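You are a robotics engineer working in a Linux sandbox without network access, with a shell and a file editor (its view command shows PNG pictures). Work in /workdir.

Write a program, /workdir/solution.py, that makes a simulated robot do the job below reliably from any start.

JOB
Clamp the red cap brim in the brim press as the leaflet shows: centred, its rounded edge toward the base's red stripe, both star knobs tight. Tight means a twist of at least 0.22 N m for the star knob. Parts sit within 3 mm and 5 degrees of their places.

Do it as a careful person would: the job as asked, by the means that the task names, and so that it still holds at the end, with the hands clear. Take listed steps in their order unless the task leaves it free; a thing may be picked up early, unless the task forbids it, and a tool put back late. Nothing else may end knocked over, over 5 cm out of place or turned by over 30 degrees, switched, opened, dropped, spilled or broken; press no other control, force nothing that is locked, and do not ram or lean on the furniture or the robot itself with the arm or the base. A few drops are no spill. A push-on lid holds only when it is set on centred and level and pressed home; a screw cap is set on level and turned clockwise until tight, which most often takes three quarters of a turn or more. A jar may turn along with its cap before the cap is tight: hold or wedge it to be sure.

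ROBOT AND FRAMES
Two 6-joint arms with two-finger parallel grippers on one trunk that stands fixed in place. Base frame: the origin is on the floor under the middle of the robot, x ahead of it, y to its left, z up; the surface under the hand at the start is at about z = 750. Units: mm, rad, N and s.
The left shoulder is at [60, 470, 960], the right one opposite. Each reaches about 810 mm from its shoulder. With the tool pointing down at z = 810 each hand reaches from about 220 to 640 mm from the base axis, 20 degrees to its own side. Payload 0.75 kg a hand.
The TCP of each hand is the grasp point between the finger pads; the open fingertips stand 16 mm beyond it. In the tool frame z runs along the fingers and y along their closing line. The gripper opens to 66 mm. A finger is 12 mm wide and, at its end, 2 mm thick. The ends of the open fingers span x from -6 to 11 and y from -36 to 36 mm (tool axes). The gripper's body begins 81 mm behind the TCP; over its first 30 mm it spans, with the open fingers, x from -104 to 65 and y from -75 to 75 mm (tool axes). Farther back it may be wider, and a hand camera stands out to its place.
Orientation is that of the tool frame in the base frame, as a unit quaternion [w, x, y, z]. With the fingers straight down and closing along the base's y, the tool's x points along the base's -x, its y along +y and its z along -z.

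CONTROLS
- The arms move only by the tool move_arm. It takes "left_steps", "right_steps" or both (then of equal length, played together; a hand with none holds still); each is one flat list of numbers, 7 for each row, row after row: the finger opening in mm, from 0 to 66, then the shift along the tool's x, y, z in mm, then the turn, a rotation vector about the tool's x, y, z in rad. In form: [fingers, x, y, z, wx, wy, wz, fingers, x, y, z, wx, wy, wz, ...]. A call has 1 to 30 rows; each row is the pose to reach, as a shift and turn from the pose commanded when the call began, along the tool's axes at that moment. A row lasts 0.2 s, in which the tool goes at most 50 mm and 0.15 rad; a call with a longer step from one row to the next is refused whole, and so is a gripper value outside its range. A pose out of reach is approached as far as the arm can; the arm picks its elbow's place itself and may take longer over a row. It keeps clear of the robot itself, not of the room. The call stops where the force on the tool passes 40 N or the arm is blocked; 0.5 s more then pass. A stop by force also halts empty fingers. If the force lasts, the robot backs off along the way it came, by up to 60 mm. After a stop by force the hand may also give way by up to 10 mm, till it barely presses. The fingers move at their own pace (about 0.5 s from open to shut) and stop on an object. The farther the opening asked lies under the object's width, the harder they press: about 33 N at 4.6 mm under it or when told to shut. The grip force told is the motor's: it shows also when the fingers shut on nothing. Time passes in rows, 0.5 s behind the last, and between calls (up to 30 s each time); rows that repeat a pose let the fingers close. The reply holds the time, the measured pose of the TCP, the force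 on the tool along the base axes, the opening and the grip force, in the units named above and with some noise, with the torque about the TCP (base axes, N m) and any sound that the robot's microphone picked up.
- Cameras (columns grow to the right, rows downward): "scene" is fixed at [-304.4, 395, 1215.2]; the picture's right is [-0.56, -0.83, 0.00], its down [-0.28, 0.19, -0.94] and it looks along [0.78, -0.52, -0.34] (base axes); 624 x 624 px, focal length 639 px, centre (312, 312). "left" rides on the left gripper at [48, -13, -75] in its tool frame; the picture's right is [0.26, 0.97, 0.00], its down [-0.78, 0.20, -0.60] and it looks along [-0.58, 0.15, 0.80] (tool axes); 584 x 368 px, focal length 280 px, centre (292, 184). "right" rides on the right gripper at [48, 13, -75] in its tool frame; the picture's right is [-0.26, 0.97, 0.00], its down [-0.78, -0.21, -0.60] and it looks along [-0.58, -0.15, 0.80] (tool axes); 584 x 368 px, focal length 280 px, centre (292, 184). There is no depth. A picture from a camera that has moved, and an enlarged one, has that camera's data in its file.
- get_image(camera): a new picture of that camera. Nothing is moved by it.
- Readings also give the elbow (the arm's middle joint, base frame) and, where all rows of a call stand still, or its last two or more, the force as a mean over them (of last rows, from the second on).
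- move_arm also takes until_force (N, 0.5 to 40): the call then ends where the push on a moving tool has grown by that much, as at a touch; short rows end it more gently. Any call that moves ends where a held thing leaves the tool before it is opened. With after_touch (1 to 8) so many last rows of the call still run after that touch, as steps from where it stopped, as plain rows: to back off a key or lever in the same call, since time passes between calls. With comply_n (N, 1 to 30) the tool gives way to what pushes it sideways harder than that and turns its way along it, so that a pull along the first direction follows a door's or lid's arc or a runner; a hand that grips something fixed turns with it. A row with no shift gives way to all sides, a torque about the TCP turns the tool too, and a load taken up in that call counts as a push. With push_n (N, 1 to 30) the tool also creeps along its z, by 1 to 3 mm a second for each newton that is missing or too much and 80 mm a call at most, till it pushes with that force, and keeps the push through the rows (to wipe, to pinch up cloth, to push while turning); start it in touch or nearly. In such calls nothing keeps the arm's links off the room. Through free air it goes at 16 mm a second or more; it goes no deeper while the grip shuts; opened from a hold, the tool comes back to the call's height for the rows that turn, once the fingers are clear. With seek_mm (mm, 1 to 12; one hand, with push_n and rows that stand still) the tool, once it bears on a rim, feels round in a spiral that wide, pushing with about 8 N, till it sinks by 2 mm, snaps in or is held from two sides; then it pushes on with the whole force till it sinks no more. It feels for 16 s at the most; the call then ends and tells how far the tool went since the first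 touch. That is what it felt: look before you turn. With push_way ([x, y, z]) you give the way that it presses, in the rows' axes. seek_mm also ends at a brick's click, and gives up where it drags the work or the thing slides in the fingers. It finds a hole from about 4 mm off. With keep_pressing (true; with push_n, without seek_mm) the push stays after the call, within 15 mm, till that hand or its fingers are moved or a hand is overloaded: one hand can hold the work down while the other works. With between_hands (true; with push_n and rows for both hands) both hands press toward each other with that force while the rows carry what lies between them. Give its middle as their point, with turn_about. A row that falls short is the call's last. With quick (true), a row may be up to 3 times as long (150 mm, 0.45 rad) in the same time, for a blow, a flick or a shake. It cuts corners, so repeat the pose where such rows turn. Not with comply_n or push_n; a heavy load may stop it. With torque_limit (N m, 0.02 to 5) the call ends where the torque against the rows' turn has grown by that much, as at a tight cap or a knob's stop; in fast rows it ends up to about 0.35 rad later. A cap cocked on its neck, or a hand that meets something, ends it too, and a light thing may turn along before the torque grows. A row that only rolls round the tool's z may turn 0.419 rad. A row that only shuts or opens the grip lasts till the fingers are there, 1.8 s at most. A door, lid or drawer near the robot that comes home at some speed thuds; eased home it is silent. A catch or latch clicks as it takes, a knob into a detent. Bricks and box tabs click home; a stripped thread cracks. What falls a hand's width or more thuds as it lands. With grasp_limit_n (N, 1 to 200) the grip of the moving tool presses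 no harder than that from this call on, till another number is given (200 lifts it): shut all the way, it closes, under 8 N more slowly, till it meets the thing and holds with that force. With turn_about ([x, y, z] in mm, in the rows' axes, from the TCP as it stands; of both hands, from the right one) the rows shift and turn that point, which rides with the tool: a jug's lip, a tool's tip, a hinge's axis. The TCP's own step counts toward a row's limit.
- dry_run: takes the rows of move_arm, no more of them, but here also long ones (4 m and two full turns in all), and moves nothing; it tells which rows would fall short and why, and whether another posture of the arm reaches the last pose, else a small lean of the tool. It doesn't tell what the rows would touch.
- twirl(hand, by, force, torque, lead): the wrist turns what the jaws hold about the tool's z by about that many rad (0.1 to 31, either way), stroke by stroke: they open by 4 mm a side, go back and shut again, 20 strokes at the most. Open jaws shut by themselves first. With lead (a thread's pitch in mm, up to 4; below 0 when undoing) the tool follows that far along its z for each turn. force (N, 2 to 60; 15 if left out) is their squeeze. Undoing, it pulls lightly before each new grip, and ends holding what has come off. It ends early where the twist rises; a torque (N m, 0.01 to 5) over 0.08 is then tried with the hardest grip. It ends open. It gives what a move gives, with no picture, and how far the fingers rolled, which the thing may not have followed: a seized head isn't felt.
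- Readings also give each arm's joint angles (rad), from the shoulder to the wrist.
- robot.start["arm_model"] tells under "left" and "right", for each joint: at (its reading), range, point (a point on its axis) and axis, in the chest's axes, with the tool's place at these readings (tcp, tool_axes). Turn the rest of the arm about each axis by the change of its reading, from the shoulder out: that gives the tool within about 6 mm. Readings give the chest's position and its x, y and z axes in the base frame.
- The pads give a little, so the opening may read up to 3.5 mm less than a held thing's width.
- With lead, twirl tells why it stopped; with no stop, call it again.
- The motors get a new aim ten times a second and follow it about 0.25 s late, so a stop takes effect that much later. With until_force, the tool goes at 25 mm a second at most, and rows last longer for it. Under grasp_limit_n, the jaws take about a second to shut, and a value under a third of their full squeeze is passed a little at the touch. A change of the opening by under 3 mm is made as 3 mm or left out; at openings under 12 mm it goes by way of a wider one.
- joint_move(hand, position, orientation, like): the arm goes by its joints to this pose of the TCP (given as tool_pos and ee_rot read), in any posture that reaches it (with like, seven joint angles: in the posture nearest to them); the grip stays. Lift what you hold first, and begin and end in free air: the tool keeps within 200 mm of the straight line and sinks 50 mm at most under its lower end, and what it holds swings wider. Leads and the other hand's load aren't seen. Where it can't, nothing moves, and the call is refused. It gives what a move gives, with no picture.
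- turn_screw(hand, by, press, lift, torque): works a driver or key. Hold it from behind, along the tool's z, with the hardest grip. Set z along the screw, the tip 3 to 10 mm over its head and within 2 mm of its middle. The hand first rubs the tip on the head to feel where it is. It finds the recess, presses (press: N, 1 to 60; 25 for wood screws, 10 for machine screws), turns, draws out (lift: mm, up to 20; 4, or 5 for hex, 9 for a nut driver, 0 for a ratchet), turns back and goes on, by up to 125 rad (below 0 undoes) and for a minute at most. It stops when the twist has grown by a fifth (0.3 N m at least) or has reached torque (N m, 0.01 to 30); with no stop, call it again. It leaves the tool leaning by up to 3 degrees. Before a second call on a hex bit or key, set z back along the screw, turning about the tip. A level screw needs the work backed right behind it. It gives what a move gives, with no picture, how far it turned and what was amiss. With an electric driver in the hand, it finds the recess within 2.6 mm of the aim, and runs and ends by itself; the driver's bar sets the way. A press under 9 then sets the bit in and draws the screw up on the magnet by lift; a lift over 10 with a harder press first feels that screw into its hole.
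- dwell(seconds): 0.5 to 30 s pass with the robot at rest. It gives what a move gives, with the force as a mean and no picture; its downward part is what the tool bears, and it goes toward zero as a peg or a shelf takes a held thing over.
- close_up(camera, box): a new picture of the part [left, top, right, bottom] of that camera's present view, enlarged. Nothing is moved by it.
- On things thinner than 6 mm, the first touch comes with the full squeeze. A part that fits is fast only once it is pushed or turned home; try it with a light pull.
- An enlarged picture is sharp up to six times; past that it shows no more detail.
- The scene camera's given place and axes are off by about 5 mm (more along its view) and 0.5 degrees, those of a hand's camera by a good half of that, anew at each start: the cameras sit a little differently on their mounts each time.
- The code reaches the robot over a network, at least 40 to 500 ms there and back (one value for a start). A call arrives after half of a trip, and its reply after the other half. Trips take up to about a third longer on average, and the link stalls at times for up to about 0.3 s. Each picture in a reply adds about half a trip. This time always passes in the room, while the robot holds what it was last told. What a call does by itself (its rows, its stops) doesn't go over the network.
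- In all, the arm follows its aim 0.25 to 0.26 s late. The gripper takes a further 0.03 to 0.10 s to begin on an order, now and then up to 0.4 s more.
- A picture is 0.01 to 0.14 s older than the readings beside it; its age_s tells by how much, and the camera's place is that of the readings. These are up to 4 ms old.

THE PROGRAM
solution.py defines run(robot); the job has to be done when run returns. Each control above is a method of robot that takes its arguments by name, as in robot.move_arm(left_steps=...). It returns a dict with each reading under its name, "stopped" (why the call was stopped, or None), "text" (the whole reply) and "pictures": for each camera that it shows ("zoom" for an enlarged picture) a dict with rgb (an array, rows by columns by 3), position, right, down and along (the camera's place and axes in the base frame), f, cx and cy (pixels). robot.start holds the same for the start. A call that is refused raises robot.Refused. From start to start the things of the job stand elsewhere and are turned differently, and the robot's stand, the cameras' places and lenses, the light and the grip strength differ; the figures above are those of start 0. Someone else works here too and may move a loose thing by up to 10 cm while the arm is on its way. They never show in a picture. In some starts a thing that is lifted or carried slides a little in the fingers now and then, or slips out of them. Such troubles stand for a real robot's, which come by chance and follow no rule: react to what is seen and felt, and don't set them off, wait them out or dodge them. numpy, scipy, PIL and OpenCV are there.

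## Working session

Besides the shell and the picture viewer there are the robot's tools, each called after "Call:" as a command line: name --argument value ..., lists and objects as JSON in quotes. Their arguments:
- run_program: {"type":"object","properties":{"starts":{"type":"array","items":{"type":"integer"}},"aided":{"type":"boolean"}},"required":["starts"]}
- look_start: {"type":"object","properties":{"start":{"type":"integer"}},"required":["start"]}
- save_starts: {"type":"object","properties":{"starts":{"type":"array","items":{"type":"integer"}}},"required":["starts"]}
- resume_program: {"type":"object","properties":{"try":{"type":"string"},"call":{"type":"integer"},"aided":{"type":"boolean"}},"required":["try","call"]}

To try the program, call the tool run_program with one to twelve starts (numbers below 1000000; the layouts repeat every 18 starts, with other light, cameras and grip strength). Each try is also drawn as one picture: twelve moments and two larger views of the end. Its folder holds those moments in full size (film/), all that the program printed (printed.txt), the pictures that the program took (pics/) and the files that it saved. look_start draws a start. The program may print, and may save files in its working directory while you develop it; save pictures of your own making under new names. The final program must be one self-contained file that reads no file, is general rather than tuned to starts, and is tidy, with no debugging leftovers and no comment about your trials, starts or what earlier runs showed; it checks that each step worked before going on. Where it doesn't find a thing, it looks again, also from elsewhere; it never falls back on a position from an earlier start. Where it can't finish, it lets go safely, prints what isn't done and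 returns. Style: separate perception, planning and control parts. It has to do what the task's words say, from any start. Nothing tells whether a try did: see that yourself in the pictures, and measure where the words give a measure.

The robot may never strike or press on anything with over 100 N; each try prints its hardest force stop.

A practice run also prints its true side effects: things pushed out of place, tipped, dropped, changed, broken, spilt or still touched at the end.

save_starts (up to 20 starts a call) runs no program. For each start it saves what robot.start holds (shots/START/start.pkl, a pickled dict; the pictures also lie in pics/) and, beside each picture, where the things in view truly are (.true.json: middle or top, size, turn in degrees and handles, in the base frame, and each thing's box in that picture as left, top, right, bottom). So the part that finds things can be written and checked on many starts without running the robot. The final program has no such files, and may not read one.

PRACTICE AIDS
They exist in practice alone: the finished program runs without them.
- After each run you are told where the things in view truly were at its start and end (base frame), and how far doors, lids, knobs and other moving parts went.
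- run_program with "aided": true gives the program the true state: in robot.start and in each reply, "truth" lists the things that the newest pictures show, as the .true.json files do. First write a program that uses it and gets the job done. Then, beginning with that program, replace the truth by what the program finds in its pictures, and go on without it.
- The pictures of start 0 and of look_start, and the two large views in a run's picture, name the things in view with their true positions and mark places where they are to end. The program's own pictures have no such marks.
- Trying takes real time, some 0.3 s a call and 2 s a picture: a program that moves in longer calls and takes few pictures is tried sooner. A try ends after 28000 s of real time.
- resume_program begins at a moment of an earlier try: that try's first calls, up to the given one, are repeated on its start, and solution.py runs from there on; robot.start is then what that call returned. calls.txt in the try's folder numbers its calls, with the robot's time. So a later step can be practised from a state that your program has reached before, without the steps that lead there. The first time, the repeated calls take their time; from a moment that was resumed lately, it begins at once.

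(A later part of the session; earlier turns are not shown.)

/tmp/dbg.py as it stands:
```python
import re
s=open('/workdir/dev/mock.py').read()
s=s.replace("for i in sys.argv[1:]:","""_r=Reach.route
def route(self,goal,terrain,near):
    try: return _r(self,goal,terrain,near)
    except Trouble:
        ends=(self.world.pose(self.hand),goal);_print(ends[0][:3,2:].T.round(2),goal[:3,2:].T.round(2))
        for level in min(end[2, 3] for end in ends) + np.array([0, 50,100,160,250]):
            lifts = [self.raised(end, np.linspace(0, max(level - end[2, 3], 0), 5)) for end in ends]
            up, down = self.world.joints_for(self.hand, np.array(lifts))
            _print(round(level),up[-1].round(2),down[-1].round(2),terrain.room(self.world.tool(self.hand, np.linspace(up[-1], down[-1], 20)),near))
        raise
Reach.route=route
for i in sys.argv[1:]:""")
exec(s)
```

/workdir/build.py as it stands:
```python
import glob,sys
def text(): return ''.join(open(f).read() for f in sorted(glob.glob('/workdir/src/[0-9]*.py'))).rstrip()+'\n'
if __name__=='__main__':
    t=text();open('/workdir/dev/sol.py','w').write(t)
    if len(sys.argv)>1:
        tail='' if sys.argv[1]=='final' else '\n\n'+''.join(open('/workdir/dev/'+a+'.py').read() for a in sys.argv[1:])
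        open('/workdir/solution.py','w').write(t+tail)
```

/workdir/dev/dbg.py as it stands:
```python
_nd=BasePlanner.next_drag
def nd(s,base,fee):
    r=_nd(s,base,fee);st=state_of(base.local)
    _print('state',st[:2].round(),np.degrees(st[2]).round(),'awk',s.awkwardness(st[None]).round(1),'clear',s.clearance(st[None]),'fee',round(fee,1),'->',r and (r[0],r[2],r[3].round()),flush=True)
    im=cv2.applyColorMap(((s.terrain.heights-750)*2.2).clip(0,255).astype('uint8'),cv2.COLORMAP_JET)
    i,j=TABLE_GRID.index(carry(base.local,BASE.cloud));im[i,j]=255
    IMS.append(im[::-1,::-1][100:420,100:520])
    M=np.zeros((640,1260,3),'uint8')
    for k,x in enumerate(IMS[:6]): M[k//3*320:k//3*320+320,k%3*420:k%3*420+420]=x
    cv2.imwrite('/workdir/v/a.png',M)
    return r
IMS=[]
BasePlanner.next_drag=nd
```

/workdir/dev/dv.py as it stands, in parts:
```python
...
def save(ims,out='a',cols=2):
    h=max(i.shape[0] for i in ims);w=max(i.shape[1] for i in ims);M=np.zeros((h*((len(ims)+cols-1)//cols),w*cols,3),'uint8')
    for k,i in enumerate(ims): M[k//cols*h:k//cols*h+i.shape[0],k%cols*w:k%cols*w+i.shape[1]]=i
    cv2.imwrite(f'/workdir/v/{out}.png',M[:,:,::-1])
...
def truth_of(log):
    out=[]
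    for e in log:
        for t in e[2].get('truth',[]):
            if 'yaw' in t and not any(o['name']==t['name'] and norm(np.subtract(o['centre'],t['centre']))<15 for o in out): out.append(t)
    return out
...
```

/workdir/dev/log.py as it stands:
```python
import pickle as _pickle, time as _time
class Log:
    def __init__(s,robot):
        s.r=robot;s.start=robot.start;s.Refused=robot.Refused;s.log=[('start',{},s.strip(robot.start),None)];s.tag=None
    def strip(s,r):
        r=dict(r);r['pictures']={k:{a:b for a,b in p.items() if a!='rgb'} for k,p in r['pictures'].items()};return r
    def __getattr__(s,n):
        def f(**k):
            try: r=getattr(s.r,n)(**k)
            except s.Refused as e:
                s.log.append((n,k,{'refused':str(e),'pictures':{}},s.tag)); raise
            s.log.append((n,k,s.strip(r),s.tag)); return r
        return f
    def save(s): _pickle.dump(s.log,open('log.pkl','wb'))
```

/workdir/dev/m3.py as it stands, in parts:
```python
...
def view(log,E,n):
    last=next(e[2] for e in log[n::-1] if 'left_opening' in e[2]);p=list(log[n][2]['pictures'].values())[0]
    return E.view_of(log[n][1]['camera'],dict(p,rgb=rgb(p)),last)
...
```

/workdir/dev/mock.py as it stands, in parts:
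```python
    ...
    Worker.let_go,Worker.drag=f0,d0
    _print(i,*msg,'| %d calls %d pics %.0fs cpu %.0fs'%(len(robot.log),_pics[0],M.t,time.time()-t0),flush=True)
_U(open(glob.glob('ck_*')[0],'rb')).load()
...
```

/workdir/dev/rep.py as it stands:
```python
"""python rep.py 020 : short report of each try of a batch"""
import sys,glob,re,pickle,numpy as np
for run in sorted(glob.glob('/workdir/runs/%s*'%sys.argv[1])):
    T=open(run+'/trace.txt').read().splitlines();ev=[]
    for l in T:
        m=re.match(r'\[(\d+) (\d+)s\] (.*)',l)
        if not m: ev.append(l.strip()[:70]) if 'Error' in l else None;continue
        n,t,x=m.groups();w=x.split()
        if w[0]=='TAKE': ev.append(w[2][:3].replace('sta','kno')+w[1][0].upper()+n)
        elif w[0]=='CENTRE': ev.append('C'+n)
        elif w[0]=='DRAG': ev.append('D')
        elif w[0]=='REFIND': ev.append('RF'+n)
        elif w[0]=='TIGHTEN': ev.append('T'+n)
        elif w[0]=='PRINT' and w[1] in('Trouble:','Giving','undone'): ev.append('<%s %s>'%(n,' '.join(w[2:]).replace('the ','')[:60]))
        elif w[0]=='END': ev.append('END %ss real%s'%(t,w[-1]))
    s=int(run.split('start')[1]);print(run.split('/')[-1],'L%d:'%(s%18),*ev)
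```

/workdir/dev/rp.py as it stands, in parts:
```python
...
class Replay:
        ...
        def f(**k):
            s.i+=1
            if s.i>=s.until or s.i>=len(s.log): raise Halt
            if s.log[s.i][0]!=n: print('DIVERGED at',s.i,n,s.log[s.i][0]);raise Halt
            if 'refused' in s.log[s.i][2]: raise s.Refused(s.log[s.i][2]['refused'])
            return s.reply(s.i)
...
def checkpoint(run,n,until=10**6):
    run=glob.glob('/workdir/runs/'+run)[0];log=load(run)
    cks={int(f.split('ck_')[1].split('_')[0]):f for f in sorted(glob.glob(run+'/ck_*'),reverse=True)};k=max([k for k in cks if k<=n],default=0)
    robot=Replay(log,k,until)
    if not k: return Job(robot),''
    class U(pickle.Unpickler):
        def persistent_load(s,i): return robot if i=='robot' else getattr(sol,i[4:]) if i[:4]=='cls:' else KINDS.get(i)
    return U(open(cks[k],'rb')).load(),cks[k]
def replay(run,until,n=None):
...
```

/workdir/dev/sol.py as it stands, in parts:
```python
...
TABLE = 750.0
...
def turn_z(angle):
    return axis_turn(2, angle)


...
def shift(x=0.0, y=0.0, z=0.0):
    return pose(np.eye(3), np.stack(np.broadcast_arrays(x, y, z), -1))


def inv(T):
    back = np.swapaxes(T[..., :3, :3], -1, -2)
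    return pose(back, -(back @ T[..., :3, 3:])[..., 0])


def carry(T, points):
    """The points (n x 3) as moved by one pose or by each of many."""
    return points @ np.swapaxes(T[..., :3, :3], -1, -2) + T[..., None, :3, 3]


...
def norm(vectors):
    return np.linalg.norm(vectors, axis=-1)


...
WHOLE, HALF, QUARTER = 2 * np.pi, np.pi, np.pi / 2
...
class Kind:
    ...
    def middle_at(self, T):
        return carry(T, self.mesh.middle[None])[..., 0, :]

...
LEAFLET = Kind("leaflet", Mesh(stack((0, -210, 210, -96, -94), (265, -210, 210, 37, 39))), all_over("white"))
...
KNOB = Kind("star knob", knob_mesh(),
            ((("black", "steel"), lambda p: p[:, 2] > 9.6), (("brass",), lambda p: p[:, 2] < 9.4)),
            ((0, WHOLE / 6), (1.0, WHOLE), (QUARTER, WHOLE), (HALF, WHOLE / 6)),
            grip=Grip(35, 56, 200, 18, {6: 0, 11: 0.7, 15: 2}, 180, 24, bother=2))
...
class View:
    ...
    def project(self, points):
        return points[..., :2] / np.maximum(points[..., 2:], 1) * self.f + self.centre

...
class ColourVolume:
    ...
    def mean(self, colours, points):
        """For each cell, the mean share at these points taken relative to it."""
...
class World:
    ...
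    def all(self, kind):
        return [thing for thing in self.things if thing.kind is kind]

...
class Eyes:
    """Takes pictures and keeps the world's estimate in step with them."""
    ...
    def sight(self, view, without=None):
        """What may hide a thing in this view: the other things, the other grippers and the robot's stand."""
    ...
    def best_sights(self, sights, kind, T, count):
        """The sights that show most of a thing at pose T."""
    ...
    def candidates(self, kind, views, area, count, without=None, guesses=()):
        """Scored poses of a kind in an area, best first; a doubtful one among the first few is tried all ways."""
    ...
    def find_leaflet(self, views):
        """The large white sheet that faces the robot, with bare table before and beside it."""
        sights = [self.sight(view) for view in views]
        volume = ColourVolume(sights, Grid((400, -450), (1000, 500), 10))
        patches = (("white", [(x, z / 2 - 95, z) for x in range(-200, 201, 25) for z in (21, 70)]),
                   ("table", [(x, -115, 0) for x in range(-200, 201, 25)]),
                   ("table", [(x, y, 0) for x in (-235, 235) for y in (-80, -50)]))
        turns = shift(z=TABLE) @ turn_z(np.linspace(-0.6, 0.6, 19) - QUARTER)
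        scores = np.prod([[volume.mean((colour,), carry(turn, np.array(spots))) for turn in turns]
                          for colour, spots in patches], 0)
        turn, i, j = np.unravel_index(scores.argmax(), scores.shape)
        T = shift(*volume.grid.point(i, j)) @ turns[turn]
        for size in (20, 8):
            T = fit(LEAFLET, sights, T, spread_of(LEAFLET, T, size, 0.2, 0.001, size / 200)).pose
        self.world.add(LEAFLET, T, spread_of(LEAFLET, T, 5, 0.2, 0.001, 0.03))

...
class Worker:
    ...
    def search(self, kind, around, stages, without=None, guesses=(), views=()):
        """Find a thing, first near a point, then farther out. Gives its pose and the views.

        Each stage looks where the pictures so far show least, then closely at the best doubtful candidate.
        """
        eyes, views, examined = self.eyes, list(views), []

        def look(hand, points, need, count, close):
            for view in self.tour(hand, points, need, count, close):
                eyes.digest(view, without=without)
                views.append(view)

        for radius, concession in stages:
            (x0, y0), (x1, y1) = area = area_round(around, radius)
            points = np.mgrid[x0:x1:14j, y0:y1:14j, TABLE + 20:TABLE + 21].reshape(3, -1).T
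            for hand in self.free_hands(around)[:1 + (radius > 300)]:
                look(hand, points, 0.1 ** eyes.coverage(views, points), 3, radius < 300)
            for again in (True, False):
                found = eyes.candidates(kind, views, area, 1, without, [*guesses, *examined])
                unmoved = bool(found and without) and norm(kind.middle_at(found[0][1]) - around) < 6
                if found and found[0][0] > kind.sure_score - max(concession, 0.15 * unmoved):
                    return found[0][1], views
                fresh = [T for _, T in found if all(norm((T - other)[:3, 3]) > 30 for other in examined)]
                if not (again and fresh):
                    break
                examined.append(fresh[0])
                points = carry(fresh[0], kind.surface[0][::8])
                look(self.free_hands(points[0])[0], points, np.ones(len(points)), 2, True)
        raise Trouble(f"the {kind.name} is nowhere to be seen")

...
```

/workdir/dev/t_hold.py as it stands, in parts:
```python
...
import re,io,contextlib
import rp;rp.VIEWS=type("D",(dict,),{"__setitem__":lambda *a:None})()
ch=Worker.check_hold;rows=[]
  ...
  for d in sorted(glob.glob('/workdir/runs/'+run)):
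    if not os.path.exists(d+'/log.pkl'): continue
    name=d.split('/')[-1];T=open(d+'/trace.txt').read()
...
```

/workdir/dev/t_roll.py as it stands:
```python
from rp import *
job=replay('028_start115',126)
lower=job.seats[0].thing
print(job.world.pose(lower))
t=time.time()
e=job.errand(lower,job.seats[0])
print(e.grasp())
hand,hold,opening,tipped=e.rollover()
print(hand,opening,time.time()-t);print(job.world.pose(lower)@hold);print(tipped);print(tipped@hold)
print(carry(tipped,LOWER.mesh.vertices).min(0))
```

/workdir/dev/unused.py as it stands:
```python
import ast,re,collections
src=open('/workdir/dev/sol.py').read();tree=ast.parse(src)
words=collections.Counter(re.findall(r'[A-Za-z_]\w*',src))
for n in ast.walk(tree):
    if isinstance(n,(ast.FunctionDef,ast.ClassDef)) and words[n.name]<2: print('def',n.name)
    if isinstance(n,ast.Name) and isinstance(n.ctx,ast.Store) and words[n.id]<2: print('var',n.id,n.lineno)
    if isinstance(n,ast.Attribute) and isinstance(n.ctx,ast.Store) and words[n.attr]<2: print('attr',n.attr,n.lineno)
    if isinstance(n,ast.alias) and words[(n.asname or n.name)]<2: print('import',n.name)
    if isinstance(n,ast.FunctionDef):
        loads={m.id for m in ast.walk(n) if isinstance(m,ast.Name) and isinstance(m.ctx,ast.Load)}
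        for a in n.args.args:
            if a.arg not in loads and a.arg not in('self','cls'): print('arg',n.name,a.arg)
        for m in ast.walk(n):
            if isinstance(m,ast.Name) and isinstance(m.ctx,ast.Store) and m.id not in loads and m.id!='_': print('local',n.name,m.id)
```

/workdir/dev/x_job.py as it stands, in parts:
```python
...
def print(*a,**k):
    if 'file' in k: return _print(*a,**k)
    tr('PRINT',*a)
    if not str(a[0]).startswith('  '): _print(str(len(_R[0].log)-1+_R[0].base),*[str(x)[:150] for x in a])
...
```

```bash
cd /workdir && cat > /tmp/e6.py <<'EOF'
import sys,re
sys.path.insert(0,'/workdir/dev'); from ed import *
cut('65','''                found = eyes.candidates(kind, views, area, 1, without''','''                examined.append(fresh[0])''','''                found = eyes.candidates(kind, views, area, 1, without, [*guesses, *examined])
                fresh = [T for _, T in found if all(norm((T - other)[:3, 3]) > 30 for other in examined)]
                for score, T in found[:1]:
                    unmoved = without is not None and norm(kind.middle_at(T) - around) < 6
                    if score > kind.sure_score - max(concession * all(T is not other for other in fresh), 0.15 * unmoved):
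                        return T, views
                if not (again and fresh):
                    break
''')
sub('65','''                    if score > kind.sure_score - max(concession * all(T is not other for other in fresh), 0.15 * unmoved):
''','''                    checked = not fresh or T is not fresh[0]
                    if score > kind.sure_score - max(concession * checked, 0.15 * unmoved):
''')
EOF
python /tmp/e6.py && python build.py && cd dev && OMP_NUM_THREADS=1 python t_roll.py 2>&1 | tail -14 | head -10; cat > t_surv.py <<'EOF'
from rp import *
import io,contextlib,resource
import rp;rp.VIEWS=type("D",(dict,),{"__setitem__":lambda *a:None})()
ca=Eyes.candidates;S={}
def c(s,k,v,a,n,*b,**kw):
    C=ca(s,k,v,a,n,*b,**kw);S.setdefault(k.name[:4],[]).append('/'.join('%d'%(100*x[0]) for x in C[:n+1]));return C
Eyes.candidates=c
runs=[d for p in sys.argv[2:] for d in sorted(glob.glob('/workdir/runs/'+p)) if glob.glob(d+'/ck_*place*') and os.path.exists(d+'/log.pkl')]
for d in runs[int(sys.argv[1])::2]:
    name=d.split('/')[-1];n=min(int(f.split('ck_')[1].split('_')[0]) for f in glob.glob(d+'/ck_*place*'));S.clear();t0=time.process_time()
    with contextlib.redirect_stdout(io.StringIO()): job=replay(name,n+1,0)
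    old,_=checkpoint(name,n);worst=0
    for t in old.world.things:
        worst=max(worst,min([norm(t.kind.middle_at(t.local)-t.kind.middle_at(u.local)) for u in job.world.all(t.kind)],default=999))
    print(name,n,'worst %.1f'%worst,'cpu %.0f'%(time.process_time()-t0),'rss',resource.getrusage(0).ru_maxrss//1024,*['%s %s'%(k,','.join(v)) for k,v in S.items()],flush=True)
EOF
(for i in 0 1; do OMP_NUM_THREADS=1 timeout 540 python t_surv.py $i '02[678]*' '030*' > o$i.txt 2>&1 & done; wait); cat o0.txt o1.txt | cut -c1-200
```

```text
left 66.0 0.8456902503967285
[[  0.42   0.91  -0.   430.93]
 [  0.91  -0.42   0.   279.29]
 [  0.    -0.    -1.   810.54]
 [  0.     0.     0.     1.  ]]
[[ -0.5   -0.79   0.35 551.16]
 [  0.87  -0.46   0.2  136.89]
 [  0.     0.41   0.91 760.4 ]
 [  0.     0.     0.     1.  ]]
[[ -0.5    0.35   0.79 538.58]
026_start73 39 worst 0.6 cpu 49 rss 259 pres 58/40 brim 91 lowe 83/27 uppe 83/26 star 82/77/40 slee 90/78/17 wash 92/89/40
026_start83 39 worst 0.6 cpu 50 rss 310 pres 75/15 brim 76 lowe 90/28 uppe 89/39 star 87/67/18 slee 82/77/25 wash 98/95/40
026_start87 40 worst 0.3 cpu 42 rss 337 pres 67/39 brim 95 lowe 89/27 uppe 79/33 star 83/75/15 slee 90/88/24 wash 84/81/39
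026_start94 39 worst 0.3 cpu 38 rss 350 pres 81/10 brim 86 lowe 89/16 uppe 86/37 star 88/74/20 slee 90/85/34 wash 95/94/50
027_start102 40 worst 1.4 cpu 55 rss 384 pres 72/30 brim 95 lowe 92/29 uppe 91/42 star 80/73/16 slee 93/87/28 wash 95/95/45
027_start91 40 worst 2.5 cpu 35 rss 384 pres 62/25 brim 95 lowe 91/28 uppe 89/34 star 82/81/28 slee 90/77/22 wash 92/85/42
027_start93 39 worst 0.4 cpu 37 rss 393 pres 73/20 brim 92 lowe 95/14 uppe 69/30 star 75/68/16 slee 84/79/45 wash 94/92/62
028_start111 39 worst 0.9 cpu 33 rss 393 pres 77/3 brim 96 lowe 93/18 uppe 66/29 star 76/70/26 slee 84/83/29 wash 95/90/38
028_start114 40 worst 108.3 cpu 38 rss 396 pres 45/28,61/31 brim 94 lowe 79/31 uppe 66/34 star 80/71/21 slee 95/76/46 wash 81/77/44
028_start117 40 worst 0.8 cpu 30 rss 419 pres 68/28 brim 95/22 lowe 85/13 uppe 94/35 star 87/86/20 slee 95/90/29 wash 95/93/51
028_start123 39 worst 0.5 cpu 32 rss 451 pres 78/43 brim 94 lowe 93/12 uppe 92/29 star 88/88/15 slee 95/85/28 wash 96/86/48
030_start205 39 worst 0.3 cpu 30 rss 452 pres 74/40 brim 88 lowe 93/15 uppe 94/26 star 91/81/24 slee 89/88/31 wash 93/92/46
030_start209 47 worst 94.4 cpu 44 rss 452 pres 76/10 brim 79 lowe 84/29 uppe 90/38 star 87/62/17,63/18,61/13 slee 84/79/33 wash 98/95/44
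026_start74 40 worst 3.9 cpu 70 rss 244 pres 72/13 brim 96 lowe 84/28 uppe 84/29 star 81/62/25,78/24 slee 93/93/30 wash 95/87/51
026_start84 39 worst 2.6 cpu 51 rss 291 pres 80/48 brim 92 lowe 90/20 uppe 75/34 star 84/77/17 slee 93/90/18 wash 95/92/40
026_start88 40 worst 0.5 cpu 32 rss 312 pres 75/13 brim 90 lowe 82/26 uppe 94/45 star 85/77/15 slee 92/92/29 wash 90/84/59
027_start100 39 worst 0.5 cpu 44 rss 343 pres 75/36 brim 96 lowe 95/33 uppe 79/45 star 81/80/22 slee 94/78/25 wash 98/97/47
027_start105 40 worst 0.7 cpu 49 rss 366 pres 60/23 brim 94 lowe 87/15 uppe 88/45 star 86/85/19 slee 96/82/34 wash 96/92/51
027_start92 41 worst 0.1 cpu 30 rss 366 pres 83/10 brim 91 lowe 92/31 uppe 91/34 star 83/82/21 slee 96/95/32 wash 97/96/43
027_start98 40 worst 0.7 cpu 35 rss 366 pres 57/18 brim 96 lowe 92/26 uppe 80/26 star 72/69/27 slee 73/70/37 wash 88/73/32
028_start113 40 worst 0.5 cpu 30 rss 373 pres 77/6 brim 90 lowe 86/28 uppe 84/31 star 82/80/23 slee 90/88/34 wash 95/92/48
028_start115 39 worst 0.8 cpu 30 rss 396 pres 64 brim 95 lowe 95/13 uppe 89/28 star 82/67/26 slee 90/83/31 wash 87/85/41
028_start122 40 worst 2.7 cpu 38 rss 417 pres 79/31 brim 95 lowe 87/11 uppe 79/39 star 75/74/21 slee 94/92/37 wash 94/82/55
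030_start200 40 worst 3.6 cpu 32 rss 435 pres 80/13 brim 93 lowe 82/26 uppe 76/48 star 80/79/12 slee 89/88/22 wash 94/91/44
030_start208 40 worst 0.7 cpu 37 rss 435 pres 63/32 brim 95 lowe 85/22 uppe 83/33 star 87/72/21 slee 93/76/39 wash 91/86/37
```

```bash
cd /workdir && grep cand runs/028_start114/trace.txt | head -9 | cut -c1-120; grep cand runs/030_start209/trace.txt | head -11 | cut -c1-120; cd dev; cat > t_s2.py <<'EOF'
from rp import *
name,n=sys.argv[1],int(sys.argv[2])
job=replay(name,n+1,0);old,_=checkpoint(name,n)
for t in old.world.things:
    print(t.kind.name,t.kind.middle_at(t.local).round(),[u.kind.middle_at(u.local).round() for u in job.world.all(t.kind)])
v=[v for v in VIEWS.values() if v.camera!='scene']
if len(sys.argv)>3:
    T=old.world.all(KNOB)[1].local;th=None
    S=job.eyes.best_sights([job.eyes.sight(x) for x in v],KNOB,T,6);ims=[]
    for s in S:
        p=s.view.project(carry(inv(s.camera)@T,KNOB.mesh.middle[None]))[0]
        c=cv2.getRectSubPix(s.view.rgb,(80,80),tuple(map(float,p)));ims.append(cv2.resize((255*(c/np.quantile(s.view.rgb,.98)).clip(0,1)**.8).astype('uint8'),None,fx=3,fy=3,interpolation=cv2.INTER_CUBIC))
    save(ims,'a',6)
EOF
(OMP_NUM_THREADS=1 python t_s2.py 028_start114 40 > o0.txt 2>&1 & OMP_NUM_THREADS=1 python t_s2.py 030_start209 47 k > o1.txt 2>&1; wait); grep -E "leaf|base|board" o0.txt; grep -E "DIV|knob" o1.txt
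```

```text
[40 88s] cand press base 48@[376, -4, 792] 27@[418, -22, 795]
[40 88s] cand brim 94@[457, 205, 788]
[40 88s] cand lower mould 77@[280, 309, 782] 17@[280, 287, 773]
[40 88s] cand upper mould 68@[443, -331, 779] 33@[425, -344, 774]
[40 88s] cand star knob 79@[303, -286, 771] 66@[307, -189, 766] 20@[254, 12, 754]
[40 88s] cand sleeve 94@[487, -218, 787] 87@[567, -226, 787] 27@[415, -272, 781]
[40 88s] cand washer 81@[407, -215, 769] 76@[414, -269, 769] 49@[573, -225, 752]
[40 88s] cand press base 62@[376, -6, 796] 31@[307, 23, 796]
[62 163s] cand press base 80@[371, -37, 797] 48@[389, -51, 797]
[40 106s] cand press base 75@[477, 172, 797] 23@[590, 203, 798]
[40 106s] cand brim 80@[531, 364, 786]
[40 106s] cand lower mould 84@[319, 430, 780] 30@[321, 471, 778]
[40 106s] cand upper mould 91@[466, -196, 780] 37@[550, -197, 781]
[40 106s] cand star knob 88@[330, -76, 772] 60@[253, -129, 764] 14@[425, 142, 775]
[40 106s] cand sleeve 84@[588, -40, 778] 80@[623, -80, 778] 19@[447, -73, 783]
[40 106s] cand washer 98@[446, -76, 771] 95@[446, -131, 770] 44@[590, -40, 756]
[40 106s] cand star knob 61@[254, -129, 764] 11@[430, 138, 784]
[47 123s] cand star knob 62@[254, -129, 764] 12@[412, 140, 775]
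[70 184s] cand press base 90@[396, 91, 797] 42@[332, 44, 797]
brim board [397. 199. 754.] [array([397., 198., 754.])]
clamp board [ 435. -272.  754.] [array([ 434., -273.,  754.])]
leaflet [ 698. -117.  884.] [array([703.,  -9., 883.])]
press base [376.  -6. 797.] [array([375.,  -6., 797.])]
star knob [331. -76. 771.] [array([331., -76., 771.])]
star knob [ 253. -129.  763.] [array([331., -76., 771.])]
```

```bash
cd /workdir/dev; cat > t_leaf.py <<'EOF'
from rp import *
for d in sorted(glob.glob('/workdir/runs/02[678]*')):
    name=d.split('/')[-1];cks=glob.glob(d+'/ck_*place*')
    if not cks: continue
    n=min(int(f.split('ck_')[1].split('_')[0]) for f in cks);old,_=checkpoint(name,n)
    tr=[t for t in truth_of(old.worker.link.robot.log) if 'leaflet' in t['name']]
    print(name[4:],LEAFLET.middle_at(old.world.all(LEAFLET)[0].local)[:2].round(),tr[0]['centre'][:2] if tr else '',end=' ; ')
EOF
OMP_NUM_THREADS=1 python t_leaf.py
```

```text
start73 [770.  42.] [794.0, 33.0] ; start74 [697. 100.] [719.0, 98.0] ; start83 [741. -17.] [765.0, -17.0] ; start84 [683. 100.] [720.0, 95.0] ; start87 [660.  69.] [683.0, 65.0] ; start88 [708. -64.] [730.0, -64.0] ; start94 [675. 157.] [699.0, 157.0] ; start100 [755. 116.] [780.0, 121.0] ; start102 [682. 102.] [720.0, 95.0] ; start105 [660.  70.] [683.0, 65.0] ; start91 [769.  42.] [794.0, 33.0] ; start92 [695.  95.] [719.0, 98.0] ; start93 [758. 122.] [783.0, 126.0] ; start98 [758.  21.] [782.0, 20.0] ; start111 [757. 126.] [783.0, 126.0] ; start113 [686. 141.] [716.0, 133.0] ; start114 [ 698. -117.] [721.0, -120.0] ; start115 [772.  -1.] [802.0, -3.0] ; start117 [672.  13.] [704.0, 8.0] ; start122 [ 759. -103.] [791.0, -107.0] ; start123 [660.  72.] [683.0, 65.0] ; 
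```

```bash
cd /workdir && cat > /tmp/e7.py <<'EOF'
import sys,re
sys.path.insert(0,'/workdir/dev'); from ed import *
cut('40','''        patches = (("white",''','''        turn, i, j = np.unravel''','''        sheet = np.array([(x, z / 2 - 95, z) for x in range(-200, 201, 25) for z in (21, 70)])
        before = np.array([(x, -115, 0) for x in range(-200, 201, 25)])
        beside = np.array([(x, y, 0) for x in (-235, 235) for y in (-80, -50)])
        turns = shift(z=TABLE) @ turn_z(np.linspace(-0.6, 0.6, 19) - QUARTER)

        def share(colour, spots):
            return np.array([volume.mean((colour,), carry(turn, spots)) for turn in turns])

        scores = (share("white", sheet) - share("table", sheet)) * share("table", before) * share("table", beside)
''')
EOF
python /tmp/e7.py && python build.py && cd dev && sed -i "s/    print(name,n,'worst.*/    print(name[4:],'worst %.1f'%worst,(job.world.all(LEAFLET)[0].local-old.world.all(LEAFLET)[0].local)[:2,3].round(),end=' ; ',flush=True)/" t_surv.py && (for i in 0 1; do OMP_NUM_THREADS=1 timeout 560 python t_surv.py $i '02[678]*' '030*' > o$i.txt 2>&1 & done; wait); cat o0.txt o1.txt | cut -c1-900
```

```text
start73 worst 0.6 [0. 1.] ; start83 worst 0.6 [-0. -0.] ; start87 worst 0.3 [0. 0.] ; start94 worst 0.3 [0. 0.] ; start102 worst 1.5 [-0.  1.] ; start91 worst 2.5 [-1. -2.] ; start93 worst 0.4 [-0.  0.] ; start111 worst 0.9 [-1.  0.] ; start114 worst 1.2 [-1. -1.] ; start117 worst 0.8 [0. 0.] ; start123 worst 0.5 [ 0. -0.] ; start205 worst 0.3 [-0.  0.] ; start209 worst 94.4 [-0. -0.] ; start74 worst 3.9 [-1. -4.] ; start84 worst 2.5 [-1. -2.] ; start88 worst 0.5 [-0. -0.] ; start100 worst 0.5 [ 0. -0.] ; start105 worst 0.7 [-0. -1.] ; start92 worst 0.1 [0. 0.] ; start98 worst 0.7 [0. 1.] ; start113 worst 0.5 [-0.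  0.] ; start115 worst 0.8 [-0. -1.] ; start122 worst 2.7 [2. 2.] ; start200 worst 3.6 [-1. -2.] ; start208 worst 0.7 [-0. -1.] ; 
```

```bash
cd /workdir/dev && cat > t_m.py <<'EOF'
import sys,resource,runpy
sys.argv=['mock.py']+sys.argv[1:]
runpy.run_path('mock.py',run_name='__main__');print('rss',resource.getrusage(0).ru_maxrss//1024)
EOF
(OMP_NUM_THREADS=1 python t_m.py 8 | tail -2 | cut -c1-150 & OMP_NUM_THREADS=1 python t_m.py 10 | tail -2| cut -c1-150; wait)
```

```text
10 Dl Dl Dl lowL0 briL0 sleR0 sleR52* sleL0 uppR22 wasR0 wasL29 knoR0 T0.2 knoL29* knoL0 T0.3 | 158 calls 81 pics 358s cpu 18s
rss 263
8 Dr Dr Dr lowL14 briL15 sleR0 sleR45 uppR0 wasR0 wasR7 knoR0 T0.2 knoR45* knoR10* knoR22* knoR0 T0.4 | 161 calls 86 pics 362s cpu 20s
rss 263
```

```bash
cd /workdir && python dev/unused.py; awk 'length>120{print FILENAME":"FNR}' src/*.py; python build.py log x_job && sed -i "s/ev.append(w\[2\]\[:3\].replace('sta','kno')+w\[1\]\[0\].upper()+n)/ev.append(w[1][:3].replace('sta','kno')+w[-1][0].upper()+n)/; s/elif w\[0\]=='CENTRE'/elif w[0] in('ROLL_OVER','DRAW_CLEAR'): ev.append(w[0]+n)\n        elif w[0]=='CENTRE'/" dev/rep.py; (nohup sh -c 'while true; do echo $(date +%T) $(free -m | awk "/Mem/{print \$3}") $(ps -eo rss --sort=-rss | sed -n 2p); sleep 20; done' > /workdir/dev/mem.txt 2>&1 &)
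```

```text
def run
```

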